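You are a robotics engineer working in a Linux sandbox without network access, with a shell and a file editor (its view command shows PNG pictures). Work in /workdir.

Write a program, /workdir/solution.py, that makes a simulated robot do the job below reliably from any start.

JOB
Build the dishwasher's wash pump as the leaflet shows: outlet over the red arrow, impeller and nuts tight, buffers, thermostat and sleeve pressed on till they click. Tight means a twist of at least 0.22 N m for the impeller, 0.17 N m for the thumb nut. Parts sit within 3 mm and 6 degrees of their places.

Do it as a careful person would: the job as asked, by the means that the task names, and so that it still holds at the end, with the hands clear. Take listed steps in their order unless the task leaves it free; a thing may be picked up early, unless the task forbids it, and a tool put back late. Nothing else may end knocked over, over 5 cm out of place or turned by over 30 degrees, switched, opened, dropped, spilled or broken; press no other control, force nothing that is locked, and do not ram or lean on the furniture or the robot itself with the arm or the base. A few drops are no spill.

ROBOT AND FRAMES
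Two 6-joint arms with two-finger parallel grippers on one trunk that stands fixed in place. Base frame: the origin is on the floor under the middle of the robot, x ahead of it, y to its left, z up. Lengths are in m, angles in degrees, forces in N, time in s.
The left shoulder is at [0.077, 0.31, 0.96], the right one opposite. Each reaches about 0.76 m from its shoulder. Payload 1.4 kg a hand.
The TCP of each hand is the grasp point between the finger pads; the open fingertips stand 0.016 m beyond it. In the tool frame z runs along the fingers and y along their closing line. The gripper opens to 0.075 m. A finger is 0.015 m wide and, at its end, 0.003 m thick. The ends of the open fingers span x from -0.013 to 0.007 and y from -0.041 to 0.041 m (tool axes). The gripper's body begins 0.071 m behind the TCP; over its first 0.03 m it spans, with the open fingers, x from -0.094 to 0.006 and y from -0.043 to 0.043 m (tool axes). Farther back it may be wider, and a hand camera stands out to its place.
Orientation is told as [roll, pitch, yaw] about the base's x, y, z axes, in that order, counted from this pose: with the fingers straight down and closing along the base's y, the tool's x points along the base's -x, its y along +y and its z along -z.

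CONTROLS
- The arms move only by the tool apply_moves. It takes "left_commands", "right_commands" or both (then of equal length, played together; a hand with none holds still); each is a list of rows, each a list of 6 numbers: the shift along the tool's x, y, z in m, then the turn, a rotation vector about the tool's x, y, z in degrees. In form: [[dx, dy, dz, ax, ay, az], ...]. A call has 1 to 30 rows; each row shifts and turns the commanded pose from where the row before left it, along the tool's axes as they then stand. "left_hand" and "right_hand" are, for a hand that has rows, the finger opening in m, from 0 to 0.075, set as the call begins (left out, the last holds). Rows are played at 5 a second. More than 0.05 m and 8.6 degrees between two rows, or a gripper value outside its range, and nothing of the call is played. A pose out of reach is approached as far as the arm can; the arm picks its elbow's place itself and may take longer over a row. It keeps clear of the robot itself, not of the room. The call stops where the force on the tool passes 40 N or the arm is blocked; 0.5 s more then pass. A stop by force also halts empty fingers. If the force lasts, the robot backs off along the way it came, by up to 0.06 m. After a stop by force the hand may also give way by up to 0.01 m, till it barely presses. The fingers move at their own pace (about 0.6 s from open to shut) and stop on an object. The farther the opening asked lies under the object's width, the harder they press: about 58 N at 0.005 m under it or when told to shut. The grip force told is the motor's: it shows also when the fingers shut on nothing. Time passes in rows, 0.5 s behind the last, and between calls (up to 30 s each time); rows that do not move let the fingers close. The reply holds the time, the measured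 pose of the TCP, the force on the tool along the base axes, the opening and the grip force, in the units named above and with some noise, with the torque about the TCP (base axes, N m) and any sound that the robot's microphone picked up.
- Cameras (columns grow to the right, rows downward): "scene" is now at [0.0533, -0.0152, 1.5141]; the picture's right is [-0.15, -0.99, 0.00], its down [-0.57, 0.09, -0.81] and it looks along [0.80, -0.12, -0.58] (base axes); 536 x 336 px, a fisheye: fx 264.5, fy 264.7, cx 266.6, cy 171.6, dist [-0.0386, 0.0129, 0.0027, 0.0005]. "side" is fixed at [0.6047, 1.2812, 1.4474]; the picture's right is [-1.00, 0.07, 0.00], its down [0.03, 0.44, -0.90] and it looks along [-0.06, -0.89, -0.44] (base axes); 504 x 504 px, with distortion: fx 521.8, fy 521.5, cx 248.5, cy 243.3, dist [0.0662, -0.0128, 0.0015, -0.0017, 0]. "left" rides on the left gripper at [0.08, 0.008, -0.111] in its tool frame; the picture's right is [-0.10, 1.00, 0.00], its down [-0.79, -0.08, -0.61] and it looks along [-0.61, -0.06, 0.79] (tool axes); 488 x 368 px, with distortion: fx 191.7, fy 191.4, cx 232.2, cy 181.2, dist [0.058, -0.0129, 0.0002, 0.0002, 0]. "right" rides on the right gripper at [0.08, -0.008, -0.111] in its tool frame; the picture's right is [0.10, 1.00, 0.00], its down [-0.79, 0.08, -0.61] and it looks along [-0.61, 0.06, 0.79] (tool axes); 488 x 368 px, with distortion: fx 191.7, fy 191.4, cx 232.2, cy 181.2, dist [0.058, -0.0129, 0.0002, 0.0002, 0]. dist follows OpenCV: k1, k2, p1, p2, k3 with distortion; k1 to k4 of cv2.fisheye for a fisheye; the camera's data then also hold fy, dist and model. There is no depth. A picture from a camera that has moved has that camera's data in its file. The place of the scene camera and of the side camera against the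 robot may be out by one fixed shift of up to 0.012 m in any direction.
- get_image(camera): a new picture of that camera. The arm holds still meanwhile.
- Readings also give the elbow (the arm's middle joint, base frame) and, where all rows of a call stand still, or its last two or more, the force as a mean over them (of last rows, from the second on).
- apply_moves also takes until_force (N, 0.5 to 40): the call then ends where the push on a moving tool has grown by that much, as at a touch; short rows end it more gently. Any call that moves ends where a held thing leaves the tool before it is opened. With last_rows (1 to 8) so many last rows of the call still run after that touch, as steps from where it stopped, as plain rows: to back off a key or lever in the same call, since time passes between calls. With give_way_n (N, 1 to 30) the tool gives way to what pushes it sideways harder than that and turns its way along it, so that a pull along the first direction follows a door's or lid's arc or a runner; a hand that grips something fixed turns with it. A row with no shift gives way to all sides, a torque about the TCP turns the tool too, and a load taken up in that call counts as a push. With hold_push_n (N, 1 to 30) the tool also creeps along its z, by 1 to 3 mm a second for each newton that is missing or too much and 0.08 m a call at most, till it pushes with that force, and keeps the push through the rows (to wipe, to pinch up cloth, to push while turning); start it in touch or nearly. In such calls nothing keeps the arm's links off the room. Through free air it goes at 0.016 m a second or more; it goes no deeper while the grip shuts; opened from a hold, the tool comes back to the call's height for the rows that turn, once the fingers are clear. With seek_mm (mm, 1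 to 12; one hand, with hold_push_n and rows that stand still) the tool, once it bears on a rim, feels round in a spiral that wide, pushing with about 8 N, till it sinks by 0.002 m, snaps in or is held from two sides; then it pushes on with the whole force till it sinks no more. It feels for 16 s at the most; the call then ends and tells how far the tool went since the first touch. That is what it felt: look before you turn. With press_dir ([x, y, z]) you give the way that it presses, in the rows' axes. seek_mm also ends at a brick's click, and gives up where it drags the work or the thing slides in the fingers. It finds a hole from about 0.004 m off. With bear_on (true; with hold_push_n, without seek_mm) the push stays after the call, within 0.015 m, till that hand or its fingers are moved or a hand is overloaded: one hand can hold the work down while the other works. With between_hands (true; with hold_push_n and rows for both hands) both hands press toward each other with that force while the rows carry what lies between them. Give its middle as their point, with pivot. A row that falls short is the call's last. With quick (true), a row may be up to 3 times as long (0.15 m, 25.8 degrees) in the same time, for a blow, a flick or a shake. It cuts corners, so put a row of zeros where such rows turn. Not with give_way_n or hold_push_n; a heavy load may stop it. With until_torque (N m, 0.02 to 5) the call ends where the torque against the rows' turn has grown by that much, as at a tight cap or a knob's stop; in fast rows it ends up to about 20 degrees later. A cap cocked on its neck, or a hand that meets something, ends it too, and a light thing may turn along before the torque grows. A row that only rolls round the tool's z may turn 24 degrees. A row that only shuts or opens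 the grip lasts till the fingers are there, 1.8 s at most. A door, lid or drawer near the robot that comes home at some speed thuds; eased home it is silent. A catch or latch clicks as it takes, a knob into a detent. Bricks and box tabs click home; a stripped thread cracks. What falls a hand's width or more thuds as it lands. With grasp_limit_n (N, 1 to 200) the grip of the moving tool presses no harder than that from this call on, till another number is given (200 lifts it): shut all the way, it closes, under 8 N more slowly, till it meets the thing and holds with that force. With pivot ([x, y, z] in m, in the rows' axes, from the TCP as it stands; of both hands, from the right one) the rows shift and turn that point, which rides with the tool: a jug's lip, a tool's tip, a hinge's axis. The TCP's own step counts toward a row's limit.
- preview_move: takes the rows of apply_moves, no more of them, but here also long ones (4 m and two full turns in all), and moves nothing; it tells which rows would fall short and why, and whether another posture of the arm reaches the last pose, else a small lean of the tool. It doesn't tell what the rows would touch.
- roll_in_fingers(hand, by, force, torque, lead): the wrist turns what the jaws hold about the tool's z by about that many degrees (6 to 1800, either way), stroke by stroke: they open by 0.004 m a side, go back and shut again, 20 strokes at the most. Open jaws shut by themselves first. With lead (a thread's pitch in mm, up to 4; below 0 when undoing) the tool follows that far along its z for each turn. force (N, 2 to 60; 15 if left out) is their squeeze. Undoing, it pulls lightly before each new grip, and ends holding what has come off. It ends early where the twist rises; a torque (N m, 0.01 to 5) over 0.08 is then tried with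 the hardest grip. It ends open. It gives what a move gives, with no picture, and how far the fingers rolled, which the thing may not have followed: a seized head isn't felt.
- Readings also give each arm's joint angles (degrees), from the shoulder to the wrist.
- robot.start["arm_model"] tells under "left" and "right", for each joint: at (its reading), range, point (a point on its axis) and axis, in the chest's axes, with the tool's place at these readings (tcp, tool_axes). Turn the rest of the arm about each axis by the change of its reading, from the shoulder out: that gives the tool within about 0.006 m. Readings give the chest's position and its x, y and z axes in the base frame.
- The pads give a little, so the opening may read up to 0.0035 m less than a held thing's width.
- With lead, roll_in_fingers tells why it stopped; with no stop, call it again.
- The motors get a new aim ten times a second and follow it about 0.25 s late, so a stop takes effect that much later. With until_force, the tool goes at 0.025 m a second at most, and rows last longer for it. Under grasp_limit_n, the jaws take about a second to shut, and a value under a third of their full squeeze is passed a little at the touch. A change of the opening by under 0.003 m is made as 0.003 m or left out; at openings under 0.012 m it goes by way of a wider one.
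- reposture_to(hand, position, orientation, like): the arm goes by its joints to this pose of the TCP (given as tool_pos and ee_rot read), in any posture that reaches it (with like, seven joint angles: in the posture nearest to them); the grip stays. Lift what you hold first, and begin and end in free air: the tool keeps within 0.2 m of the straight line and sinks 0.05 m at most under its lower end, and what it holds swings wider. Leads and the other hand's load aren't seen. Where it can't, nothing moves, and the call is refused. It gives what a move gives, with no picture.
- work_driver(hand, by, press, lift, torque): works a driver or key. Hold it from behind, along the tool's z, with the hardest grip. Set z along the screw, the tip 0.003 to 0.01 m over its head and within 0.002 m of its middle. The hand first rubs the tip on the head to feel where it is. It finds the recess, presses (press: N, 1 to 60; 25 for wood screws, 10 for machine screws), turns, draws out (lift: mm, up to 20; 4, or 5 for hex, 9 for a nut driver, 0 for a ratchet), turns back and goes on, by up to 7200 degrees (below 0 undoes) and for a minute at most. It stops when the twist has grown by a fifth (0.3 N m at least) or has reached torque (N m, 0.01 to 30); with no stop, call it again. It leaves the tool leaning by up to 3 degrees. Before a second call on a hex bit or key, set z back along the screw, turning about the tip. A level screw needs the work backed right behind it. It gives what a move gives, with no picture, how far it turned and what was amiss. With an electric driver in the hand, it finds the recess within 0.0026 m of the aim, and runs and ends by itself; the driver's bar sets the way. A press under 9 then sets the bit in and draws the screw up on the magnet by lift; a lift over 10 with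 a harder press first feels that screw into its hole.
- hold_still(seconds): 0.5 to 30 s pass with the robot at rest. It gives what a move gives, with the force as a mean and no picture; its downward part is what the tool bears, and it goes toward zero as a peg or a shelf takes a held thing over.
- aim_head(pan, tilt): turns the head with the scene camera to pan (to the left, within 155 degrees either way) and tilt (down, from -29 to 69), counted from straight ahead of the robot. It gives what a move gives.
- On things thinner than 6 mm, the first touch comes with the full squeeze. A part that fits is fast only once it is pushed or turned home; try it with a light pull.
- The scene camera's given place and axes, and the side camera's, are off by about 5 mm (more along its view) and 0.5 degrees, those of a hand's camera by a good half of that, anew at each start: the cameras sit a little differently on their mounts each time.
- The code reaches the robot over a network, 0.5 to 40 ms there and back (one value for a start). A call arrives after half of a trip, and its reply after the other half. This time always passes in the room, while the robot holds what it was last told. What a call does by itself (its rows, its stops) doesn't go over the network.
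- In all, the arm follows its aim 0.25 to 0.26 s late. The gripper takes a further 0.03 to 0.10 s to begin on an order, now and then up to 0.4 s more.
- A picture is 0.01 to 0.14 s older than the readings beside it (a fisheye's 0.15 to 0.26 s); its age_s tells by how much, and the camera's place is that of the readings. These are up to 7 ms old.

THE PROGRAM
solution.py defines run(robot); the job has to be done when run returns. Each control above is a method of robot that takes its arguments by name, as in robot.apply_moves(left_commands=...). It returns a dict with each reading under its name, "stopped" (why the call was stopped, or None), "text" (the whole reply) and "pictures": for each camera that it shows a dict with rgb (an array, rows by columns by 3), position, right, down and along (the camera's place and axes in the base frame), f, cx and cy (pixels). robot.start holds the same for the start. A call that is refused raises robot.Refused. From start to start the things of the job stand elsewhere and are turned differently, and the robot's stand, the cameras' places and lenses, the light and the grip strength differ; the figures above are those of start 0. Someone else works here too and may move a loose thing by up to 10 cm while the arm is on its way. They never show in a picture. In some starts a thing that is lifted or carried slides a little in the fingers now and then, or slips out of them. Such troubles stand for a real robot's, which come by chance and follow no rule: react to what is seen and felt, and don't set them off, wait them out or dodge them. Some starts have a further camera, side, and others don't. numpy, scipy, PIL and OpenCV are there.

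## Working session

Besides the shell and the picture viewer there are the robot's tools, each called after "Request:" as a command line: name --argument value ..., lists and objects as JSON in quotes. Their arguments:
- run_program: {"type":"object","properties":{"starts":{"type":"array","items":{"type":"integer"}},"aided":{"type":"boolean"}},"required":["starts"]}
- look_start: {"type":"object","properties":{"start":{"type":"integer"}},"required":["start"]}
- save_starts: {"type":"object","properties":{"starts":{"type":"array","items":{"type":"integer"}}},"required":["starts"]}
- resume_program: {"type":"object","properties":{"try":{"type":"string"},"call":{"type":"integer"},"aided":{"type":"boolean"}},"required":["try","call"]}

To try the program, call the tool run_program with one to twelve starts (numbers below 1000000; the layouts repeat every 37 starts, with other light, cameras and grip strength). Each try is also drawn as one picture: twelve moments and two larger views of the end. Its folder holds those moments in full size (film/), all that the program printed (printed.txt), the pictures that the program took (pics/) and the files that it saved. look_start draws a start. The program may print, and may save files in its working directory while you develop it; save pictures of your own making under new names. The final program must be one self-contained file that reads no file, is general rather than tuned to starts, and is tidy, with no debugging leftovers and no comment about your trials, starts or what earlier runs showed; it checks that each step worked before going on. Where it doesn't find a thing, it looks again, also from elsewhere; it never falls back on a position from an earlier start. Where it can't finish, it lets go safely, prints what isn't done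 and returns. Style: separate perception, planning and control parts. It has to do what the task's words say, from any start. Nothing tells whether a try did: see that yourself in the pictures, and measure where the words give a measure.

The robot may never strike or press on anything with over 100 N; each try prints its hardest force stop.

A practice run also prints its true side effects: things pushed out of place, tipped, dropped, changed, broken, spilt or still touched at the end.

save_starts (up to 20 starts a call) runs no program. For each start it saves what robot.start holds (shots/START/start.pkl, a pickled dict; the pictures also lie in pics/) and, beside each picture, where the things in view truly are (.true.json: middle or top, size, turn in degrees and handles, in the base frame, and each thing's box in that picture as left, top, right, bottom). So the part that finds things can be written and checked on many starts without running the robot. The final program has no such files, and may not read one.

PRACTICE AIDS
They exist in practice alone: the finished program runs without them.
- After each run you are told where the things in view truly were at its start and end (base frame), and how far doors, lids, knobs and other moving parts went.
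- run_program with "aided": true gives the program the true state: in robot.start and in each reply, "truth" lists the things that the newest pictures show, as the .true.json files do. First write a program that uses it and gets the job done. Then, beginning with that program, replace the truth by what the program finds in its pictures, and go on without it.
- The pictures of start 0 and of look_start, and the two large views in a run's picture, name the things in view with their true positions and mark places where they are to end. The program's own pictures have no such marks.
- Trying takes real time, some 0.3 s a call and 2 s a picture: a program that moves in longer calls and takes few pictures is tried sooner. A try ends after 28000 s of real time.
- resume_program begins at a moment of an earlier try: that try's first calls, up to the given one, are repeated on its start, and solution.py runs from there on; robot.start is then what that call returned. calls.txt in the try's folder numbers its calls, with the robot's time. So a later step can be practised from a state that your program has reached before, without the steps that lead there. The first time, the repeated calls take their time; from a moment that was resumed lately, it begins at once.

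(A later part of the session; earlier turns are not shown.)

```bash
cd /workdir; cat src/g_control.py src/h_moves.py
```

```text
# =============================================================================================
# Control: joint moves that make up for friction and softness
# =============================================================================================

ROWS_PER_CALL = 30
LONGEST_LEAD = 114.  # of the aim over the tool; with much more the arm counts as blocked
FRICTION = np.array([.3, .8, .7, .5, .4, .4]) * DEG  # how far each joint trails its aim
ASTRAY = 2.2 * DEG  # a joint that trails so much farther in free air follows another aim


class Arm:
    """One arm's readings and aims, as joint angles."""

    def __init__(self, side, reply):
        self.side = side
        self.q = self.aim = reported_joints(reply, side)
        self.trail = {-1: -FRICTION.copy(), 1: FRICTION.copy()}
        self.sense = np.zeros(6)

    def expected_trail(self, sense):
        return np.where(sense > 0, self.trail[1], self.trail[-1])

    def aims_along(self, path):
        """Aims under which the joints follow a path; also which way each joint moved last."""
        aim, last, sense, aims = self.aim, self.q, np.zeros(6), []
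        for q in path:
            moving = abs(q - last) > .03 * DEG
            sense = np.where(moving, np.sign(q - last), sense)
            last = np.where(moving, q, last)
            aim = np.where(sense != 0, last + self.expected_trail(sense), aim)
            aims.append(aim)
        return aims, sense

    def learn_trail(self, sense):
        """After a move through free air, how far the joints trail shows their friction."""
        surprise = np.clip(self.aim - self.q - self.expected_trail(sense), -.4 * DEG, .4 * DEG)
        for way, trail in self.trail.items():
            trail += surprise * np.where(sense == way, .7, .15) * (sense != 0)

    def astray(self):
        lag = self.aim - self.q
        return abs(lag - np.clip(lag, self.trail[-1], self.trail[1])).max() > ASTRAY

    def lead(self):
        """How far the aim lies ahead of the tool."""
        return norm(difference(forward(self.side, self.aim), forward(self.side, self.q))[:3])

    def rows_to(self, aims, quick):
        """Rows of apply_moves that lead through the aims."""
        rows, last = [], forward(self.side, self.aim)
        for aim in aims:
            goal = forward(self.side, aim)
            gap = difference(goal, last)
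            count = int(max(norm(gap[:3]) / 49.5, norm(gap[3:]) / (8.55 * DEG)) / (3 if quick else 1)) + 1
            for step in [between(last, goal, (k + 1) / count) for k in range(count)]:
                change = inverse(last) @ step
                rows.append(np.r_[change[:3, 3] / 1000, rotation_vector(change[:3, :3]) / DEG])
                last = step
            self.aim = aim
        return [row.tolist() for row in rows]


class Rig:
    """The robot's controls; every reply is passed on to the world's estimate."""

    def __init__(self, robot, world):
        self.robot, self.world = robot, world
        self.arms = {side: Arm(side, robot.start) for side in SIGN}
        self.reply, self.clicks = robot.start, 0
        self.take(robot.start)

    def take(self, reply):
        self.reply = reply
        self.clicks += any(sound in str(reply.get('heard')) for sound in ('snap', 'click'))
        for side, arm in self.arms.items():
            q = reported_joints(reply, side)
            arm.sense = np.where(abs(q - arm.q) > .15 * DEG, np.sign(q - arm.q), arm.sense)
            arm.q = q
            self.world.joints_moved(side, q, arm.sense, reply[side + '_grip_width'] * 1000)
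        return reply

    def play(self, aims, **options):
        """Plays aims for one arm or both."""
        rows = {side: self.arms[side].rows_to(aims[side], options.get('quick')) for side in aims}
        length = max(map(len, rows.values()))
        for first in range(0, length, ROWS_PER_CALL):
            commands = {side + '_commands': (own + [[0.] * 6] * (length - len(own)))
                        [first:first + ROWS_PER_CALL] for side, own in rows.items()}
            reply = self.take(self.robot.apply_moves(**commands, **options))
            if reply['stopped'] or any('out of reach' in key for key in reply):
                note('cut', reply['stopped'], [(k, v) for k, v in reply.items() if 'reach' in k])
                for side in aims:
                    self.arms[side].aim = self.arms[side].q
                    self.settle_aim(side)
                if not reply['stopped']:
                    raise Crowded('a move fell short')
                raise (Slipped if 'left the tool' in reply['stopped'] else Trouble)(reply['stopped'])

    def glide(self, paths, free=True, opening=None, **options):
        """Moves along joint paths; `free` says that nothing can be in the way."""
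        plans = {side: self.arms[side].aims_along(path) for side, path in paths.items()}
        if opening is not None:
            options.update({side + '_hand': opening / 1000 for side in paths})
        self.play({side: aims for side, (aims, _) in plans.items()}, **options)
        for side, (_, sense) in plans.items() if free else ():
            arm = self.arms[side]
            if arm.astray():
                note('astray', side, (arm.aim - arm.q) / DEG)
                self.settle_aim(side)
                self.play({side: arm.aims_along([(arm.q + paths[side][-1]) / 2, paths[side][-1]])[0]})
            else:
                arm.learn_trail(sense)

    def settle_aim(self, side):
        """Makes the robot's own aim equal to the one kept here."""
        arm = self.arms[side]
        q, tool = arm.q, forward(side, arm.q)
        angles = Rotation.from_matrix(tool[:3, :3] @ FINGERS_DOWN).as_euler('xyz', degrees=True)
        with contextlib.suppress(self.robot.Refused):
            self.take(self.robot.reposture_to(hand=side, position=(tool[:3, 3] / 1000).tolist(),
                                              orientation=angles.tolist()))
            arm.aim = q

    def ease(self, side):
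        """Takes the push off a tool that bears on something."""
        arm = self.arms[side]
        for _ in range(3):
            lead = arm.aim - arm.q
            self.play({side: [arm.q + lead / 2, arm.q]})
            if abs(lead).max() < 4 * DEG:
                break

    def grip(self, side, opening, squeeze=None):
        """Sets the fingers' opening and returns the one that they reach."""
        options = {side + '_hand': opening / 1000}
        if squeeze:
            options['grasp_limit_n'] = squeeze
        try:
            self.play({side: [self.arms[side].aim] * 2}, **options)
        except Slipped:
            self.play({side: [self.arms[side].aim] * 2}, **options)
        return self.world.hands[side].opening

    def force(self, side):
        """The push on the tool, as a mean if the last rows stood still."""
        return np.array(self.reply.get(side + '_mean force', self.reply[side + '_ft_force']))

    def twist(self, side):
        """The torque (N m) that resists the tool's turning clockwise about the vertical."""
        return self.reply[side + '_torque'][2]

    def picture(self, name):
        picture = self.robot.get_image(camera=name)['pictures'][name]
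        camera = self.world.cameras[name]
        if name == 'scene':
            camera.local, self.world.known = reported_camera(picture), {}
        return View(picture, camera)

    def head_picture(self, pan, tilt):
        self.take(self.robot.aim_head(pan=pan, tilt=tilt))
        self.take(self.robot.hold_still(seconds=.5))
        return self.picture('scene')


# =============================================================================================
# Skills: moving the hands and looking
# =============================================================================================

JOINT_SETS = [list(joints) for count in range(1, 7) for joints in itertools.combinations(range(6), count)]
# Places over a tray (x, y in the bench's frame, for the left side), distances and turns to look from.
SURVEY = [(-85, 320, 330, 0), (55, 290, 260, -10), (-110, 420, 240, 15), (-130, 260, 230, -10),
          (40, 440, 260, 10), (-150, 80, 260, 0), (-30, 300, 210, 30), (60, 120, 280, 0)]


class Mover:
    """Moves of the hands, and the looks that keep the estimate up to date."""

    def __init__(self, robot):
        self.world = World(robot.start)
        self.rig, self.planner = Rig(robot, self.world), Planner(self.world)

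    def tool(self, side):
        return self.world.pose(self.world.hands[side])

    def held(self, side):
        return next((t for t in self.world.things if t.parent is self.world.hands[side]), None)

    def look(self, side, *wanted, seek=False):
        """Takes a picture with a hand's camera; with `seek`, also looks for the lost parts."""
        finder = Finder(self.world, self.rig.picture(side))
        merits = finder.update([thing for thing in wanted if thing.parent is not None])
        if seek:
            finder.find([part for part in self.world.parts if part.parent is None])
        return merits

    def watch(self, thing, *others):
        """Looks at a thing with each hand's camera that has it in sight; its best merit."""
        merits = [self.look(side, thing, *others).get(thing, 0) for side in SIGN
                  if thing.parent is not None and self.planner.in_sight(side, thing)]
        return max(merits, default=0)

    def slide(self, side, tool, pace=1., free=True, opening=None):
        path = self.planner.straight(side, self.tool(side), tool, pace)
        self.rig.glide({side: path}, free, opening)

    def lift(self, side, height, pace=1.):
        """Straight up, as far toward this height as the arm reaches."""
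        for share in (1, .75, .5, .25):
            goal = raised(self.tool(side), height * share)
            if self.world.joints_for(side, goal)[1] > -4:
                return self.slide(side, goal, pace)

    def go(self, side, tool, opening=None):
        """Travels to a pose. If need be the other arm makes way, and this one goes round by its parking place."""
        path = self.planner.route(side, tool)
        for hindrance in (OTHER[side], side, OTHER[side]):
            if path is None and self.park(hindrance):
                path = self.planner.route(side, tool)
        if path is None:
            raise Crowded('there is no free way for the %s arm' % side)
        self.rig.glide({side: path}, opening=opening)

    def go_both(self, tools, opening=None):
        """Both arms travel, at the same time if their ways keep apart."""
        paths = {side: self.planner.route(side, tool) for side, tool in tools.items()}
        if None not in paths.values() and self.planner.keep_apart(paths):
            return self.rig.glide(paths, opening=opening)
        for side in sorted(tools, key=lambda side: paths[side] is None):
            self.go(side, tools[side], opening)

    @staticmethod
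    def parking(side):
        return pose((250, 520 * SIGN[side], 990), hand_axes(35 * DEG * SIGN[side], 15 * DEG))

    def park(self, side):
        """Takes an arm out of the way, if need be after a step aside. True if it could."""
        sidesteps = [pose((x, y * SIGN[side], z)) @ self.tool(side)
                     for x, y, z in ((0, 90, 20), (-60, 40, 20), (-40, 0, 70), (40, 60, 20))]
        for sidestep in [None] + sidesteps:
            if sidestep is not None:
                reachable = self.planner.margin(side, [sidestep]) > LEAST_MARGIN
                path = self.planner.route(side, sidestep) if reachable else None
                if path is None:
                    continue
                self.rig.glide({side: path})
            path = self.planner.route(side, self.parking(side))
            if path is not None:
                self.rig.glide({side: path})
                return True
        return False

    def creep(self, side, point, twist, radius=0., free=True):
        """A small move of a point that rides with the hand, by the joints that make it most
        exactly. The turn about the vertical counts as it shows at the given radius."""
        world, arm = self.world, self.rig.arms[side]
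        base, true = world.arm_frame(side), arm.q + world.hands[side].bend(world.state, arm.q)
        slope = np.kron(np.eye(2), base[:3, :3]) @ jacobian(side, true, transform(inverse(base), point))
        weights = np.array([1, 1, .4, 14, 14, radius + 3])
        slope, wanted = slope * weights[:, None], twist * weights
        options = []
        for joints in JOINT_SETS:
            step = np.zeros(6)
            step[joints] = np.linalg.solve(slope[:, joints].T @ slope[:, joints] + 20 * np.eye(len(joints)),
                                           slope[:, joints].T @ wanted)
            turning_back = step * (arm.aim - arm.q) < 0
            scatter = np.where(turning_back, (.2, .1, .1, .07, .07, .07), .03) * (step != 0) * DEG
            options.append((norm(slope @ step - wanted) ** 2 + norm(norm(slope.T) * scatter) ** 2, step))
        step, before = min(options, key=lambda option: option[0])[1], arm.q
        self.rig.glide({side: [arm.q + step * share for share in ((.7, 1) if twist[2] < -2 else (1,))]}, free)
        note('creep', twist[:3], 'dq', step / DEG, 'miss', (arm.q - before - step) / DEG, (slope @ (arm.q - before) - wanted)[:3] / weights[:3])

    def push(self, side, tool, force, point):
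        """Aims at a pose and pushes beyond it with a force that acts at a point of the tool."""
        arm = self.rig.arms[side]
        q = self.world.joints_for(side, tool)[0]
        lead = lead_for(side, arm.q, force, point)
        aim = q + lead + np.clip(lead + q - arm.q, arm.trail[-1], arm.trail[1])
        self.rig.play({side: [(arm.aim + aim) / 2, aim, aim, aim]})

    def find_bench(self):
        """Takes the arms out of the head's view and finds the trays and the motor."""
        world, rig = self.world, self.rig
        for side in SIGN:
            Fitter(world, View(rig.robot.start['pictures'][side], world.cameras[side])).fit(
                [world.hands[side].fingers])
            rig.settle_aim(side)
        rig.glide({side: self.planner.straight(side, self.tool(side), pose((0, 80 * sign, 10)) @ self.parking(side))
                   for side, sign in SIGN.items()})
        if not any(find_bench(world, view) and Finder(world, view).find_motor() for view in self.head_views()):
            raise Trouble('the bench with the motor is not in sight')

    def head_views(self):
        for pan, tilt in ((0, 62), (0, 50), (25, 55), (-25, 55)):
            yield self.rig.head_picture(pan, tilt)

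    def find_motor(self):
        """Makes sure of the motor's place from the head, and looks for it if it has been moved."""
        world = self.world
        self.go_both({side: self.parking(side) for side in SIGN})
        for view in self.head_views():
            finder, before = Finder(world, view), world.snapshot()
            if finder.merit(world.motor) > SEEN:
                return
            world.restore(before)
            if finder.find_motor():
                return
        raise Trouble('the motor is not in sight')

    def survey(self, enough):
        """Looks over the bench from one place after another till `enough` says so."""
        world = self.world
        for x, y, distance, turn in SURVEY:
            tools = {side: self.planner.viewpoint(
                side, transform(world.pose(world.bench), (x, y * sign, 0)), distance, turn * sign * DEG)
                for side, sign in SIGN.items()}
            tools = {side: tool for side, tool in tools.items() if tool is not None}
            for group in [tools] if y > 200 else [{side: tool} for side, tool in tools.items()]:
                if group and not enough():
                    self.go_both(group, FULL_OPENING)
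                    for side in group:
                        self.look(side, seek=True)
                    note('survey missing', [p.name for p in world.parts if p.parent is None])

    def inspect(self, side, thing, distance=230., turn=0.):
        """Takes a look at a thing from near by; its merit there."""
        middle = transform(self.world.pose(thing), thing.shape.middle)
        tool = self.planner.viewpoint(side, middle, distance, turn)
        if tool is None:
            return 0
        self.go(side, tool)
        return self.look(side, thing).get(thing, 0)

    def search(self, thing, site, seat):
        """Takes a thing to have fallen at a site, and looks for it on its seat and around there."""
        world = self.world
        near_seat = norm((site - transform(world.pose(seat.base), seat.local[:3, 3]))[:2]) < 30
        site = np.r_[site[:2], world.support_height(site)]
        world.lose(thing)
        for side, turn in itertools.product(sorted(SIGN, key=lambda side: norm(site - shoulder(side))), (-30, 30)):
            tool = self.planner.viewpoint(side, site, 270, turn * DEG)
            if tool is not None and thing.parent is None:
                self.go(side, tool, FULL_OPENING)
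                finder = Finder(world, self.rig.picture(side))
                finder.update()
                if not (near_seat and finder.find_on_seat(thing, seat)):
                    finder.find([thing])
                note('search', thing.name, thing.parent and world.pose(thing)[:3, 2:].T, true_of(thing) if thing.parent else '')

    def examine(self, thing):
        """Looks at a fallen part from several sides to tell which way up it lies."""
        world, rivals, count = self.world, [], 0
        middle = transform(world.pose(thing), thing.shape.middle)
        for side, turn in itertools.product(sorted(SIGN, key=lambda side: norm(middle - shoulder(side))), (-50, 50, 0)):
            tool = self.planner.viewpoint(side, middle, 160, turn * DEG, 20 * DEG)
            if tool is not None:
                self.go(side, tool, FULL_OPENING)
                rivals, count = Finder(world, self.rig.picture(side)).weigh_rests(thing, rivals), count + 1
                if count > 3 or count > 1 and (len(rivals) < 2 or rivals[0][0] > rivals[1][0] + .12):
                    break
        thing.fallen = is_tipped(thing.local)
        if count and rivals[0][0] / count < (SEEN + GONE) / 2:
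            world.lose(thing)
        note('examined', thing.name, thing.parent and world.pose(thing)[:3, 2:].T, true_of(thing) if thing.parent else '')
```

```bash
cd /workdir; cat src/i_skills.py
```

```text
# =============================================================================================
# Skills: taking, threading, pressing and screwing
# =============================================================================================

LEADING = {'housing': 41.}  # height on a part of the holes that are threaded, if not at its foot
FIRM_PUSH = 34.  # N as read, for what has to click
SNUG = .17  # N m as read, from which a thread no longer runs freely
TIGHT = {'impeller': .22, 'nut': .17}  # N m
FRICTION_TORQUE = .16  # N m that the arm's friction may add to a reading


def threading_height(seat):
    """The height under which a part counts as threaded; a long way down is tried out farther."""
    return seat.gate - (3.2 if seat.gate < 25 else 9)


class Builder(Mover):
    """What the hands do with the parts."""

    def __init__(self, robot):
        super().__init__(robot)
        self.origins = {}  # where on the bench each part was last taken up

    def approach(self, side, thing, grip, opening, leeway=1.):
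        """Brings the fingers down to a pose on a thing that rests somewhere.
        False if the thing turns out to lie elsewhere."""
        world, planned, merit = self.world, self.world.pose(thing), 0

        def miss(height):
            goal = raised(world.pose(thing) @ grip, height)
            return difference(goal @ pose(PINCH), self.tool(side) @ pose(PINCH))

        def correct(height, tries, free):
            urge = np.zeros(6)
            for _ in range(tries):
                twist = miss(height) * (1, 1, 1, free, free, 0)
                if norm(twist[:2]) < leeway and abs(twist[2]) < 1:
                    break
                self.creep(side, transform(self.tool(side), PINCH), twist + urge, free=free)
                stuck = abs(miss(height)) > .7 * abs(twist)
                urge[:3] = np.clip((urge + .7 * miss(height)) * stuck * (not free), -6, 6)[:3]

        top = transform(planned, thing.shape.cloud)[:, 2].max()
        clear = max(top + 6 - transform(planned @ grip, PINCH)[2], 9)
        for height, move in ((max(HOVER, clear + 9), self.go), (clear, self.slide)):
            move(side, raised(world.pose(thing) @ grip, height), opening=opening)
            merit = max(merit, self.look(side, thing).get(thing, 0))
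            moved = difference(world.pose(thing), planned) if thing.parent else np.full(6, np.inf)
            if norm(moved[:3]) > 12 or norm(moved[3:]) > 15 * DEG or thing is world.motor and merit < SEEN:
                return False
        if merit < GONE:
            return False
        correct(clear - 2, 3, True)
        if leeway < 1:
            self.look(side, thing)
            correct(clear - 4, 3, True)
            correct(max(clear - 8, 0), 1, False)
        if miss(0)[2] < -3:
            self.slide(side, pose(miss(0)[:3]) @ self.tool(side), .5, free=False)
        leeway = 1.5
        correct(0, 4, False)
        note('at grip', thing.name, miss(0)[:3], miss(0)[3:] / DEG)
        if miss(0)[2] < -3 or norm(miss(0)[:2]) > 3.5:
            thing.fallen = True
            raise Trouble('the fingers do not get to the %s' % thing.name)
        return True

    def pick(self, side, thing, grip):
        """Takes hold of a thing that rests somewhere. False if it turns out to lie elsewhere."""
        hold = hold_for(thing.name, self.world.pose(thing))
        if not self.approach(side, thing, grip, opening_for(hold), min(1., (opening_for(hold) - hold.width) / 6)):
            return False
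        if thing.parent is self.world.bench:
            self.origins[thing] = thing.local
        self.take_hold(side, thing)
        return True

    def nip(self, side, hold):
        """Closes the fingers just a little into a piece of rubber; returns their opening."""
        asked = wanted = hold.width - hold.nip
        for retry in range(6):
            if retry:
                self.rig.grip(side, hold.width + 3.5)
            width = self.rig.grip(side, asked, hold.squeeze)
            note('nip', asked, width, self.rig.reply[side + '_finger_force'])
            if abs(width - wanted) < 1:
                break
            asked += .5 * np.sign(wanted - width)
        return width

    def take_hold(self, side, thing):
        """Shuts the fingers on a thing, which centres it between them."""
        world, hand, hold = self.world, self.world.hands[side], hold_for(thing.name, self.world.pose(thing))
        width = self.nip(side, hold) if hold.nip else self.rig.grip(side, 0, hold.squeeze)
        note('gripped', thing.name, width, self.rig.reply[side + '_finger_force'])
        if not max(hold.width - 7, 1) < width < hold.width + 3:
            self.rig.grip(side, opening_for(hold))
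            thing.fallen = True
            raise Trouble('the fingers did not close on the %s' % thing.name)
        hand.width = width
        world.attach(thing, hand)
        world.loosen(thing, np.r_[.4, 2, .2, np.array([2, .5, 2]) * DEG], 6 * DEG)
        if hold.nip:
            thing.shape = thing.shape.squashed(thing.local[1, :3], width / hold.width)
        axis = thing.local[:3, 2]
        level = rotation(np.cross(axis, axis * (1, 0, 1)))
        aside = hold.aside * np.sign(thing.local[1, 3])
        goal = pose(thing.local[:3, 3] * (1, 0, 1) + Y * aside, level @ thing.local[:3, :3])
        world.constrain(thing, hand, goal, [1, 3 if abs(axis[2]) > abs(axis[0]) else 5],
                        np.array([.2 + .02 * hold.aside, (.5 + .05 * hold.aside) * DEG]))

    def check_hold(self, side, thing, merit=1.):
        """The fingers shut when a part slips out; a lightly nipped one has to be seen."""
        hand = self.world.hands[side]
        if hand.opening < hand.width - 3 or HOLDS[thing.name].nip and merit < GONE * .7:
            raise Slipped('the %s slipped out of the fingers' % thing.name)

    def let_go(self, side, thing, seat):
        """Opens the fingers and leaves a thing where it is on its seat."""
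        self.rig.grip(side, min(self.world.hands[side].opening + 10, FULL_OPENING))
        self.leave(thing, seat)

    def leave(self, thing, seat):
        """From now on a thing rests on its seat."""
        world = self.world
        world.attach(thing, seat.base)
        if seat.base is world.bench:
            world.loosen(thing, spread(1, 4, 5, 1))
            world.constrain(thing, seat.base, seat.local, [2, 3, 4], spread(0, .2, .3, 0)[2:5])
        else:
            world.loosen(thing, spread(1.5, 1, 3, .5))
            goal = raised(self.as_turned(thing, seat).local, self.height(thing, seat))
            world.constrain(thing, seat.base, goal, [0, 1, 3, 4], spread(.8, 0, 1.5, 0)[[0, 1, 3, 4]])

    def as_turned(self, thing, seat):
        """Of a seat's equivalent turns, the one that a thing has now."""
        spin = bearing((inverse(seat.local) @ self.world.relative(thing, seat.base))[:, 0])
        if thing.shape.folds:
            spin = wrap(spin * thing.shape.folds) / -thing.shape.folds + spin
        return seat._replace(local=seat.local @ turned(Z * spin))

    def offset(self, thing, seat, height=0.):
        """The twist that would bring a thing to this height over its seat, and the point on the
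        thing for which it is told."""
        lead = pose(Z * LEADING.get(thing.name, 0))
        here = self.world.pose(thing) @ lead
        goal = self.world.pose(seat.base) @ self.as_turned(thing, seat).local
        return difference(raised(goal, height) @ lead, here), here[:3, 3]

    def height(self, thing, seat):
        return -self.offset(thing, seat)[0][2]

    def threaded(self, thing, seat):
        """Is a thing on its way down its seat, so that it can't fall off?"""
        twist = self.offset(thing, seat)[0]
        return (norm(twist[:2]) < 5 and norm(twist[3:]) < 15 * DEG
                and -6 < -twist[2] < (seat.clear if seat.drop else threading_height(seat) + 1))

    def tool_over(self, thing, seat, height):
        """The pose of the hand that holds a thing at this height over its seat."""
        return raised(self.world.pose(seat.base) @ seat.local, height) @ inverse(thing.local)

    def lookout_for(self, side, thing, seat, elsewhere=False):
        """Where the other hand can watch a held thing go onto its seat; None if nowhere."""
        tools = [self.tool_over(thing, seat, height) for height in (seat.gate + 3, 0, seat.clear + HOVER)]
        tools += [self.tool_over(thing, seat._replace(local=seat.local @ turned(Z * share * seat.twist)), 0)
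                  for share in (.5, 1)]
        return self.planner.lookout(OTHER[side], thing, tools, elsewhere)

    def bring(self, side, thing, seat):
        """Carries a held thing over its seat, with the other hand's camera placed to watch.
        True if the motor shows there, or what has been fitted to it."""
        world, other = self.world, OTHER[side]
        lookout = self.lookout_for(side, thing, seat)
        goals = {side: self.tool_over(thing, seat, seat.clear + 20)}
        if lookout is None or rows_between(lookout, self.tool(other)) > .01:
            goals[other] = self.parking(other) if lookout is None else lookout
        self.go_both(goals)
        self.check_hold(side, thing)
        world.loosen(thing, SLIDE)
        seen = [self.look(camera, thing, world.motor) for camera in SIGN if self.planner.in_sight(camera, thing)]
        self.check_hold(side, thing, max((merits.get(thing, 0) for merits in seen), default=1))
        twist = self.offset(thing, seat, seat.clear + 20)[0]
        pump = [merits[member] for merits in seen for member in world.family(world.motor)
                if member in merits and member.shape.radius > 30]
        note('brought', twist[:3], twist[3:] / DEG, [fmt(m.get(thing, -1)) for m in seen], [fmt(m) for m in pump])
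        if norm(twist[3:]) > 12 * DEG or norm(twist[:3]) > 15:
            raise Trouble('the %s has shifted in the fingers' % thing.name)
        return max(pump, default=1) > GONE

    def steer(self, side, thing, seat, height, free=False):
        """One small move of a held thing toward a height on its seat's axis; how far it is left
        off that axis."""
        radius = 56. * bool(thing.shape.folds and seat.gate)
        twist, point = self.offset(thing, seat, height)
        twist[2] = min(twist[2], max(twist[2] - 1, 0))
        self.creep(side, point, twist, radius, free)
        self.check_hold(side, thing)
        twist = self.offset(thing, seat)[0]
        note('steer', height, 'h', -twist[2], twist[:2], twist[3:] / DEG, self.rig.force(side))
        return np.hypot(norm(twist[:2]), radius * twist[5])

    def sink(self, side, thing, seat, goal, stride, beyond=4.):
        """Lets a held thing down to a height, in strides so short that the soft arm presses only
        lightly on what stops it. True if it got there."""
        aim = height = self.height(thing, seat)
        while height > goal:
            aim = max(min(aim, height) - stride, goal - beyond, height - max(stride, 5))
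            self.steer(side, thing, seat, aim, free=beyond < 2)
            before, height = height, self.height(thing, seat)
            if height > max(before - .5, goal) and before - aim > min(beyond, 4) - .1:
                return False
        return True

    def align(self, side, thing, seat):
        """Brings a held thing exactly onto its seat's axis, a little over the gate."""
        self.sink(side, thing, seat, seat.gate + 9.5, 14, 1.5)
        for height, leeway in ((seat.gate + 5, .6), (seat.gate + 2.2, .3)):
            self.world.loosen(thing, SLIDE / 4)
            self.watch(thing)
            for _ in range(4):
                if self.steer(side, thing, seat, height, free=True) < leeway:
                    break

    def wiggle(self, side, thing, seat, reach):
        """Rubs a held thing to and fro on what it has caught on, till it sinks. True if it did."""
        start, pull = self.height(thing, seat), 1.2
        lead = transform(thing.local, Z * LEADING.get(thing.name, 0))
        for k in range(12):
            target = polar(reach * (.6 + k / 28), 2.6 * k)
            way = (target + self.offset(thing, seat)[0][:3]) * (1, 1, 0)
            way /= norm(way) + 1e-9
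            swing = turned(Z * .4 * DEG * reach * np.sin(1.7 * k) * bool(thing.shape.folds))
            turn = self.as_turned(thing, seat)
            tool = self.tool_over(thing, turn._replace(local=turn.local @ swing), start - 1.5)
            self.push(side, pose(target) @ tool, way * pull - Z * 2, lead)
            self.check_hold(side, thing)
            twist = self.offset(thing, seat)[0]
            note('wiggle', k, 'h', -twist[2], 'at', -twist[:2], 'for', target[:2], 'pull', pull, self.rig.force(side))
            if -twist[2] < start - 2.2:
                return True
            pull = np.clip(pull + .3 * (target + twist[:3]) @ way, 0, 4)
        return False

    def thread(self, side, thing, seat):
        """Gets a held thing onto or into what begins at its seat's gate."""
        for reach in (1.6, 2.2, 1.6, 3.):
            self.align(side, thing, seat)
            for rubbed in (False, True):
                if (self.sink(side, thing, seat, seat.gate - 3.2, 2.5)
                        and self.sink(side, thing, seat, threading_height(seat), 5)):
                    if rubbed or norm(self.offset(thing, seat)[0][:2]) > 2.5:
                        self.world.loosen(thing, SLIDE)
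                        self.watch(thing)
                    if self.threaded(thing, seat):
                        note('THREADED', thing.name)
                        return
                if not self.wiggle(side, thing, seat, reach):
                    break
            self.rig.ease(side)
            self.lift(side, max(seat.gate + 10 - self.height(thing, seat), 10), .5)
            self.look_anew(side, thing, seat)
        raise Trouble('the %s does not go on' % thing.name)

    def look_anew(self, side, thing, seat):
        """Doubts how a thing sits in the fingers, and has the other hand look from a new side."""
        self.world.loosen(thing, SLIDE * 3)
        self.watch(thing)
        lookout = self.lookout_for(side, thing, seat, elsewhere=True)
        path = None if lookout is None else self.planner.route(OTHER[side], lookout)
        if path is not None:
            self.rig.glide({OTHER[side]: path})
            self.watch(thing)

    def run_down(self, side, thing, seat, loose):
        """Lets a threaded part down as far as it goes; a `loose` one must get to its seat."""
        stride = 5 if HOLDS[thing.name].nip else 8
        for _ in range(4):
            if (self.sink(side, thing, seat, 1.2, stride) or not loose or self.height(thing, seat) < 3.7
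                    or not self.wiggle(side, thing, seat, 1.6)):
                break
        note('down', self.height(thing, seat))

    def press(self, side, point, most, way=12.):
        """Pushes down at a point of the tool, harder and harder till something clicks, the push
        reaches so many newtons, or the tool has come to rest beyond the expected way."""
        rig, start, clicks, force, felt, depth = self.rig, self.tool(side), self.rig.clicks, 3., 0., 0.
        if self.planner.arms_gap(side, pushing_aim(side, rig.arms[side].q, most)) < 2 * ARM_GAP + 10:
            self.park(OTHER[side])
        while max(force, felt) < most and rig.clicks == clicks:
            self.push(side, raised(start, -depth - 1.5), -Z * force, point)
            before, depth = depth, max(start[2, 3] - self.tool(side)[2, 3], 0)
            felt, room = norm(rig.force(side)), LONGEST_LEAD / rig.arms[side].lead() - 1
            if way + force / 6 < depth < before + 1.5 or depth > way + 10 or room < .03:
                break
            note('press', force, rig.force(side), difference(self.tool(side), start)[:3], difference(self.tool(side), start)[3:] / DEG)
            force += min(np.clip((most + 2 - felt) / 3, 1, 3.5 if depth < before + 3 else 1), room * force)
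        rig.ease(side)
        note('eased', rig.force(side))

    def poke(self, thing, spots, opening, most):
        """Presses on a part with the fingertips."""
        plan = self.planner.touch(thing, spots, opening, most)
        if plan is None:
            raise Trouble('the fingers find no way to the %s' % thing.name)
        note('poke', thing.name, plan.side, 'lean', tilt_of(-plan.grip) / DEG)
        side = plan.side
        if self.approach(side, thing, raised(plan.grip, 2.5), opening and opening + 7, .7):
            if opening:
                self.rig.grip(side, opening)
            for depth in (0, 1.5, 3, 4.5):
                here, goal = (tool @ pose(TOE) for tool in (self.tool(side), self.world.pose(thing) @ plan.grip))
                twist = difference(raised(goal, -depth), here) * (1, 1, 1, 0, 0, 0)
                note('feel', depth, twist[:3], self.rig.force(side))
                if depth and twist[2] < -3:
                    break
                self.creep(side, here[:3, 3], twist, free=False)
            self.press(side, TOE, most)
            self.world.loosen(thing, spread(.3, 3, 2, 0))
        return side

    def turn(self, side, path, force):
        """Follows the joint path of a turn while pushing down; the torque that is left at its end."""
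        arm = self.rig.arms[side]
        aims = arm.aims_along(path)[0]
        pushing = [aim + lead_for(side, q, -Z * force, PINCH) for q, aim in zip(path, aims)]
        self.rig.play({side: pushing + aims[-1:]}, quick=True)
        return self.rig.twist(side)

    def screw(self, side, thing, seat):
        """Screws a held part on, stroke by stroke, and tightens it. The squeeze is such that the
        fingers slip before the thread comes to harm. The hand ends up holding the part."""
        world, rig = self.world, self.rig
        seat, grip = self.as_turned(thing, seat), inverse(thing.local)

        def tool_at(angle, height):
            return raised(world.pose(seat.base) @ seat.local @ turned(Z * angle), height) @ grip

        def arc(start, end, height):
            return [world.joints_for(side, tool_at(start + share * (end - start), height))[0]
                    for share in stations(abs(end - start) / (2.9 * ROW_TURN))]

        low, high = self.planner.twist_range(side, thing, tool_at)
        note('range', low / DEG, high / DEG, 'lean', tilt_of(-self.tool(side)) / DEG)
        if high - low < 35 * DEG:
            raise Trouble('the hand has no room to turn the %s' % thing.name)
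        if min(self.planner.arms_gap(side, q) for q in arc(low, high, 0)) < self.planner.arm_gap:
            self.park(OTHER[side])
        angle, total, strokes, snug_turn, torques = 0., 0., 0, 0., [0., 0.]
        while min(torques[-2:]) < TIGHT[thing.name] + FRICTION_TORQUE:
            if total > 4500 * DEG:
                raise Trouble('the %s does not get tight' % thing.name)
            if angle < low + 5 * DEG:
                if strokes % 3 == 0:
                    self.look(side, thing)
                self.leave(thing, seat)
                rig.glide({side: [rig.arms[side].q] * 2 + arc(angle, high, self.height(thing, seat))},
                          opening=HOLDS[thing.name].width + 9, quick=True)
                self.take_hold(side, thing)
                angle, strokes = high, strokes + 1
            height = self.height(thing, seat)
            snug = (max(torques[-2:]) > SNUG or len(torques) < 4) and height < 3.5
            longest = (15 if snug else 95 if height < 2 else 360) * DEG
            step = (angle - low) / np.ceil((angle - low) / longest)
            try:
                torques.append(self.turn(side, arc(angle, angle - step, height - .5), 2.5 * (not snug)))
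            except Slipped:
                rig.grip(side, opening_for(HOLDS[thing.name]))
                world.put(thing, seat.base, raised(seat.local, height), spread(.5, 1, .5, 0))
                raise
            angle, total, snug_turn = angle - step, total + step, snug_turn + step * snug
            note('tighten' if snug else 'turn', total / DEG, 'h', self.height(thing, seat), 'tq', rig.reply[side + '_torque'], 'lag', difference(tool_at(angle, 0), self.tool(side))[[0, 1, 5]] / (1, 1, DEG), 'w', world.hands[side].opening, rig.reply[side + '_finger_force'], true_of(thing))
            if snug_turn > 240 * DEG and np.mean(torques[-8:]) > TIGHT[thing.name] + FRICTION_TORQUE / 2:
                break
        rig.ease(side)

    def drag(self, side, place):
        """Slides the held motor over the mat to a place, pulling as hard as that takes, and
        upward as well to ease its friction."""
        start = self.tool(side)
        way = (place - self.world.place(self.world.motor)) * (1, 1, 0)
        along, pull, done = way / norm(way), 9., 0.
        for _ in range(40):
            if done > norm(way) - 4 or pull > 19:
                break
            ahead = min(done + 10, norm(way))
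            self.push(side, pose(along * ahead) @ start, (along + .7 * Z) * pull, PINCH)
            done = (self.tool(side) - start)[:3, 3] @ along
            pull += np.clip(.2 * (ahead - done), -2, 1.5)
        note('dragged', done, norm(way), pull)
        self.push(side, pose(along * done) @ start, 0 * X, PINCH)

    def put_down(self, side, thing, seat):
        """Sets a held thing down on the bench."""
        self.go(side, self.tool_over(thing, seat, 18))
        self.check_hold(side, thing)
        self.look(side, thing)
        self.sink(side, thing, seat, -1, 6, 3)
        self.rig.ease(side)
        self.let_go(side, thing, seat)
        there = self.world.pose(self.world.bench) @ seat.local
        toppling = rest_tilt(thing.name, tilt_of(there)) - tilt_of(there)
        if thing.name in TIPPED and (is_tipped(there) or abs(toppling) > 4 * DEG):
            rest = turned(polar(toppling, bearing(there[:, 2]) + 90 * DEG)) @ there
            middle = transform(self.world.pose(thing), thing.shape.middle)
            self.world.lay(thing, self.world.set_over(thing, rest, middle), spread(4, .4, 1, 6))
            thing.fallen = True
        self.lift(side, hover_for(thing.name))
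        self.look(side, thing)
```

```bash
cd /workdir; cat src/j_job.py; cat x8.py
```

```text
# =============================================================================================
# The job
# =============================================================================================

# A step of the leaflet: the part, what it sits on and where, the heights over that place at
# which it is threaded and at which it is clear of everything, and how it is made fast.
Step = namedtuple('Step', 'part base place gate clear fixing', defaults=(0., None))
STEPS = [Step('buffer', 'motor', (*pin, BASE_TOP), 12.3, fixing='click') for pin in PINS] + [
    Step('capacitor', 'motor', (*CUP, BASE_TOP), 20.8),
    Step('slinger', 'motor', (0, 0, 52), 50.7),
    Step('seal plate', 'motor', (0, 0, 62), 66.1),
    Step('seal seat', 'motor', (0, 0, 66.5), 36.2),
    Step('spring seal', 'motor', (0, 0, 78.5), 24.2, fixing='push'),
    Step('impeller', 'motor', (0, 0, 92.5), 10.2, fixing='thread'),
    Step('gasket', 'seal plate', (0, 0, 4.5), 9., 44., 'stretch'),
    Step('heater tube', 'seal plate', (0, 0, 4.5), 9.5, 44.),
    Step('guide ring', 'heater tube', (0, 0, 22.5), 21.),
    Step('housing', 'motor', (0, 0, 70.5), 17.6, 58.),
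] + [Step('nut', 'motor', (*stud, 118), 10.1, fixing='thread') for stud in STUDS] + [
    Step('thermostat', 'housing', (*SOCKET, 52), 9.1, fixing='click'),
    Step('sleeve', 'housing', (0, 0, 47), 27., fixing='click'),
    Step('clamp ring', 'sleeve', (0, 0, 3.5), 36.1),
]
# Where the fingertips press on a part that has to go further down, and how far apart they are.
Poke = namedtuple('Poke', 'height opening radius', defaults=(0., 0.))
POKES = {'buffer': Poke(19.6), 'thermostat': Poke(27), 'sleeve': Poke(3.5, 38.5),
         'slinger': Poke(3, 16.5), 'gasket': Poke(4, radius=43.7)}
ATTEMPTS = 12
WORK_PLACE = (390., 0, TABLE_HEIGHT)  # where both arms reach the motor well
MAT = np.array([(-115., -40, 0), (0, 40, 0)])  # the motor's places on its mat, in the bench's frame


class Job(Builder):
    """The steps of the leaflet, each checked, and tried again where it has not worked."""

    def __init__(self, robot):
        super().__init__(robot)
        self.fitted, self.tight = [], set()

    def loose(self, name):
        return [part for part in self.world.found() if part.name == name and part not in self.fitted]

    def set_up(self):
        """Finds everything, and draws the motor nearer if the arms would hardly reach it."""
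        world = self.world
        self.find_bench()
        self.survey(lambda: all(part.parent is not None for part in world.parts))
        place = np.clip(transform(inverse(world.pose(world.bench)), WORK_PLACE), *MAT)
        for _ in range(4):
            seat = Seat(world.bench, pose(place, world.motor.local[:3, :3]))
            if norm(difference(seat.local, world.motor.local)[:2]) < 25:
                break
            try:
                plan = self.planner.transfer(world.motor, world.pose(world.motor), seat)
                if plan is None:
                    break
                if self.pick(plan.side, world.motor, plan.grip):
                    self.drag(plan.side, transform(world.pose(world.bench), place))
                    self.leave_motor(plan.side, seat)
                else:
                    self.find_motor()
            except Trouble as trouble:
                note('TROUBLE', trouble)
                for side in SIGN:
                    self.leave_motor(side, seat)
                self.find_motor()

    def leave_motor(self, side, seat):
        motor = self.world.motor
        if self.held(side) is motor:
            self.let_go(side, motor, seat)
            self.world.constrain(motor, seat.base, seat.local, [2, 3, 4], spread(0, .05, .02, 0)[2:5])
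            self.world.loosen(motor, spread(2, 0, 0, 3))
        self.rise(side)
        self.look(side, motor)

    def rise(self, side):
        """Takes a hand up off whatever it is near."""
        if Obstacles(self.world).gap(self.tool(side), *self.planner.body(side)) < 20:
            self.lift(side, 60)

    def seat_for(self, step):
        base = next(thing for thing in [self.world.motor] + self.fitted if thing.name == step.base)
        return Seat(base, pose(step.place), step.gate, max(step.gate, step.clear),
                    -90 * DEG * (step.fixing == 'thread'), (step.gate + 2) * (step.fixing == 'stretch'),
                    FIRM_PUSH * (step.fixing in ('click', 'push')))

    def choose(self, name, seat):
        """The next move toward having a part of this kind on its seat: a thing and the plan for it.
        The part may have to be righted, or go by way of a free place, or have a neighbour moved."""
        world, planner = self.world, self.planner
        things = sorted(self.loose(name), key=lambda thing: (
            thing.fallen, round(tilt_of(thing.local) / .3), norm(world.place(thing)[:2])))
        for thing in things:
            if thing.fallen and name in TIPPED and thing.parent is world.bench:
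                self.examine(thing)
            if thing.parent is None:
                raise Trouble('the %s is not where it seemed to be' % name)
            if name in TIPPED and is_tipped(thing.local):
                plan = planner.righting(thing)
            else:
                plan = planner.transfer(thing, world.pose(thing), seat) or planner.detour(thing, seat)
            if plan:
                return thing, plan
        for move in filter(None, map(planner.clearing, things)):
            return move
        if things:
            raise Trouble('no hand can bring the %s to its place' % name)
        for part in world.parts:
            part.fallen |= part.parent is None
        raise Lost('the %s is not to be found' % name)

    def seat_to_suit(self, side, thing, seat):
        """The turn of a seat that suits the way in which a part sits in the hand."""
        chosen = self.planner.placing(side, thing.name, inverse(thing.local), seat, Obstacles(self.world))[1]
        if chosen is None:
            raise Trouble('the %s sits badly in the fingers' % thing.name)
        return chosen

    def fetch(self, name, seat):
        """Takes up a part; returns the hand, the part and the turn of the seat that suits the grip."""
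        world = self.world
        for side in SIGN:
            thing = self.held(side)
            if thing and thing.name == name:
                return side, thing, self.seat_to_suit(side, thing, seat)
            if thing:
                self.put_away(side, thing)
        for _ in range(7):
            self.survey(lambda: self.loose(name))
            thing, plan = self.choose(name, seat)
            side, height = plan.side, 35 if thing.parent is world.bench else seat.clear + 15
            note('plan', name, side, plan.score, plan.seat.base.name, 'lean', tilt_of(-plan.grip) / DEG)
            if not self.pick(side, thing, plan.grip):
                self.rise(side)
                self.look(side, thing, seek=True)
                continue
            self.lift(side, height)
            self.check_hold(side, thing)
            world.loosen(thing, SLIDE)
            self.check_hold(side, thing, self.look(side, thing).get(thing, 1))
            note('in hand', difference(thing.local, inverse(plan.grip))[:3], difference(thing.local, inverse(plan.grip))[3:] / DEG)
            if plan.seat.base is world.bench:
                self.put_down(side, thing, plan.seat)
            elif rows_between(thing.local, inverse(plan.grip)) < .4:
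                return side, thing, plan.seat
            else:
                return side, thing, self.seat_to_suit(side, thing, seat)
        raise Trouble('the %s could not be taken up' % name)

    def put_away(self, side, thing):
        """Sets a held part down at a free place, or where it came from, as gently as the hand can."""
        world, planner = self.world, self.planner
        spots, grip = planner.places_near_arm(side, thing, 10), inverse(thing.local)
        opening = min(world.hands[side].opening + 10, FULL_OPENING)
        if thing in self.origins:
            spots.append(transform(world.pose(world.bench) @ self.origins[thing], thing.shape.middle))
            spots[-1][2] = world.support_height(spots[-1])
        for _, release in releases(thing.name, grip, opening, rest_tilts(thing.name))[:4]:
            seat = planner.setting_down(side, grip, opening, release, spots, Obstacles(world))[1]
            if seat:
                return self.put_down(side, thing, seat)
        raise Trouble('there is no place to set the %s down' % thing.name)

    def still_holds(self, side, thing):
        hand = self.world.hands[side]
        if hand.opening < hand.width - 3:
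            return False
        self.world.loosen(thing, SLIDE)
        return self.look(side, thing).get(thing, 0) > GONE * .7 or not HOLDS[thing.name].nip

    def recover(self, trouble, seat):
        """Empties the hands and takes them up, so that the step can be tried again. A part that
        only seemed to have slipped stays in the hand."""
        world, dropped = self.world, []
        self.planner.arm_gap += 10 * isinstance(trouble, Crowded)
        for side in SIGN:
            thing, hand = self.held(side), world.hands[side]
            if thing and self.threaded(thing, seat):
                self.rig.ease(side)
                self.let_go(side, thing, seat)
                world.loosen(thing, spread(0, 1 + .5 * max(self.height(thing, seat), 0), 0, 0))
            elif thing and not self.still_holds(side, thing):
                dropped.append((thing, world.place(thing)))
                world.lose(thing)
            elif thing and isinstance(trouble, Slipped):
                return
            elif thing:
                self.rise(side)
                self.put_away(side, thing)
            self.rise(side)
        for thing, site in dropped:
            self.search(thing, site, seat)
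        self.find_motor()

    def spots_on(self, thing):
        """Points to press on, with headings for the hand. A ring is pressed where it is highest."""
        height, _, radius = POKES[thing.name]
        if not radius:
            return [(Z * height, heading, 0) for heading in HEADINGS]
        there, points = self.world.pose(thing), ring(radius, height, 24)
        return [(point, bearing(there[:3, :3] @ (point * (1, 1, 0))) + way * 90 * DEG, 2 * there[2, :3] @ point)
                for point in points for way in (1, -1)]

    def drive_home(self, side, thing, seat, fixing, attempt):
        """Takes a held part the rest of its way, makes it fast, and lets go of it."""
        foot = thing.local[:3, 3]
        if fixing == 'stretch':
            self.align(side, thing, seat)
        else:
            if not self.threaded(thing, seat):
                self.thread(side, thing, seat)
            self.run_down(side, thing, seat, loose=fixing is None)
        if fixing == 'thread':
            self.screw(side, thing, seat)
            self.tight.add(thing)
        elif fixing == 'click' and tilt_of(-self.tool(side)) < 50 * DEG and not HOLDS[thing.name].aside:
            self.press(side, foot, FIRM_PUSH)
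        elif fixing == 'push':
            self.press(side, foot, FIRM_PUSH, self.height(thing, seat) - 2)
        elif fixing != 'stretch':
            self.press(side, foot, min(3.5 + 6 * attempt, 16))
        self.let_go(side, thing, seat)
        self.world.loosen(thing, spread(0, 1 + .5 * max(self.height(thing, seat), 0), 0, 0))

    def sits_well(self, side, thing, seat, leeway):
        """Takes the hand away and looks whether a part is on its seat."""
        merit = 0
        for height in (25, max(35, thing.shape.height - 10)):
            self.lift(side, height)
            merit = max(merit, self.watch(thing))
        for camera in (side, OTHER[side]):
            if merit < GONE:
                merit = self.inspect(camera, thing, 200.)
        if merit < GONE:
            self.search(thing, self.world.place(thing), seat)
            if thing.parent is not seat.base:
                return False
        twist = self.offset(thing, seat)[0]
        note('RESULT', thing.name, 'merit', merit, -twist[:3], twist[3:] / DEG, 'z', self.world.relative(thing, self.world.motor)[2, 3], true_of(thing))
        return max(norm(twist[:2]) - 1, abs(twist[2]), norm(twist[3:]) * thing.shape.radius) < leeway

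    def attempt(self, step, seat, count):
        """Does what is still missing of a step; returns the hand that worked and the part."""
        world = self.world
        thing = next((part for part in self.loose(step.part) if self.threaded(part, seat)), None)
        if thing is None:
            side, thing, seat = self.fetch(step.part, seat)
            if not self.bring(side, thing, seat):
                self.find_motor()
                self.bring(side, thing, self.seat_to_suit(side, thing, seat))
            self.drive_home(side, thing, seat, step.fixing, 0)
        elif step.part in POKES and not (step.part in ('buffer', 'thermostat') and count % 2):
            most = FIRM_PUSH if step.fixing == 'click' else min(6 + 4 * count, 22)
            side = self.poke(thing, self.spots_on(thing), POKES[step.part].opening, most)
        else:
            plan = self.planner.transfer(thing, world.pose(thing), seat)
            if plan is None or not self.pick(plan.side, thing, plan.grip):
                raise Trouble('the %s cannot be taken hold of again' % step.part)
            side = plan.side
            self.drive_home(side, thing, seat, step.fixing, count)
        return side, thing

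    def carry_out(self, step):
        world, seat, clicks = self.world, self.seat_for(step), self.rig.clicks
        self.planner.arm_gap, trouble, last_trouble = ARM_GAP, None, None
        for count in range(ATTEMPTS):
            try:
                if trouble:
                    self.recover(trouble, seat)
                trouble = None
                side, thing = self.attempt(step, seat, count)
                fast = {'click': self.rig.clicks > clicks, 'thread': thing in self.tight}.get(step.fixing, True)
                if self.sits_well(side, thing, seat, 4 if step.fixing in ('click', 'thread') else 2.4) and fast:
                    self.fitted.append(thing)
                    world.loosen(world.motor, spread(.2, 0, 0, .1))
                    return
            except Trouble as new_trouble:
                note('TROUBLE', new_trouble)
                if isinstance(new_trouble, Lost) and isinstance(last_trouble, Lost):
                    raise
                trouble = last_trouble = new_trouble
        raise Trouble(str(trouble or 'the %s does not get home' % step.part))

    def withdraw(self, seat):
        """Lets go of what is held, as safely as can be, and parks both hands."""
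        try:
            self.recover(None, seat)
        except Trouble as trouble:
            print('While withdrawing:', trouble)


import json
_hold_for=hold_for
def tip(job,thing,goal,drop=0):
    global hold_for
    w,P=job.world,job.planner;there=w.pose(thing);ob=Obstacles(w,[thing]);hold_for=lambda n,t:TIPPED_HOLDS[n]
    try:
        picks=P.picks(thing.name,there,righting_grips(thing.name,there),ob);op=opening_for(TIPPED_HOLDS[thing.name])
        ways=sorted([(p.score/2-r,k,p,rel) for k,p in enumerate(picks) for r,rel in releases(thing.name,p.grip,op,[goal*DEG])[:1]],key=lambda x:-x[0])
        for sc,_,p,rel in ways[:30]:
            seat=P.setting_down(p.side,p.grip,op,raised(rel,drop),P.places_near_arm(p.side,thing,5),ob)[1]
            if seat: break
        else: raise Trouble('no tipping plan')
        note('TIP',thing.name,goal,drop,p.side,sc,'release tilt',tilt_of(seat.local)/DEG)
        if not job.pick(p.side,thing,p.grip): raise Trouble('tip pick')
    finally: hold_for=_hold_for
    job.lift(p.side,35);job.put_down(p.side,thing,seat)
def right(job,name,seat):
    w=job.world
    for _ in range(6):
        job.survey(lambda: job.loose(name))
        thing,plan=job.choose(name,seat)
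        if plan.seat.base is not w.bench: note('UPRIGHT',name,true_of(thing));return
        note('RIGHT',thing.name,plan.side,plan.score,'from',tilt_of(thing.local)/DEG,'to',tilt_of(plan.seat.local)/DEG)
        if not job.pick(plan.side,thing,plan.grip):
            job.rise(plan.side);job.look(plan.side,thing,seek=True);continue
        job.lift(plan.side,35);job.check_hold(plan.side,thing);w.loosen(thing,SLIDE);job.look(plan.side,thing)
        job.put_down(plan.side,thing,plan.seat)
def run(robot):
    robot=Rec(robot);job=Job(robot);w=DEV['world']=job.world;s=int(os.getcwd().split('start')[-1])
    todo=json.load(open('/workdir/todo.json'))[str(s)];seat=Seat(w.motor,pose((0,0,100)),10,10)
    try:
        job.find_bench();job.survey(lambda: all(p.parent is not None for p in w.parts))
        for name,moves in todo:
            note('STEP',name,moves,time.time()-robot.t,time.process_time())
            try:
                thing=min(job.loose(name),key=lambda t:norm(w.place(t)[:2]));job.fitted=[t for t in w.parts if t.name==name and t is not thing]
                for goal,drop in moves:
                    tip(job,thing,goal,drop)
                    if thing.parent is None or drop: break
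                site=w.place(thing) if thing.parent else transform(w.pose(w.bench),thing.local[:3,3])
                job.search(thing,site,seat)
                right(job,name,seat)
            except Trouble as e:
                note('FAILED',name,e);job.withdraw(seat)
        job.go_both({side:job.parking(side) for side in SIGN})
    except Exception: note(traceback.format_exc())
    note('END',time.time()-robot.t,time.process_time())
```

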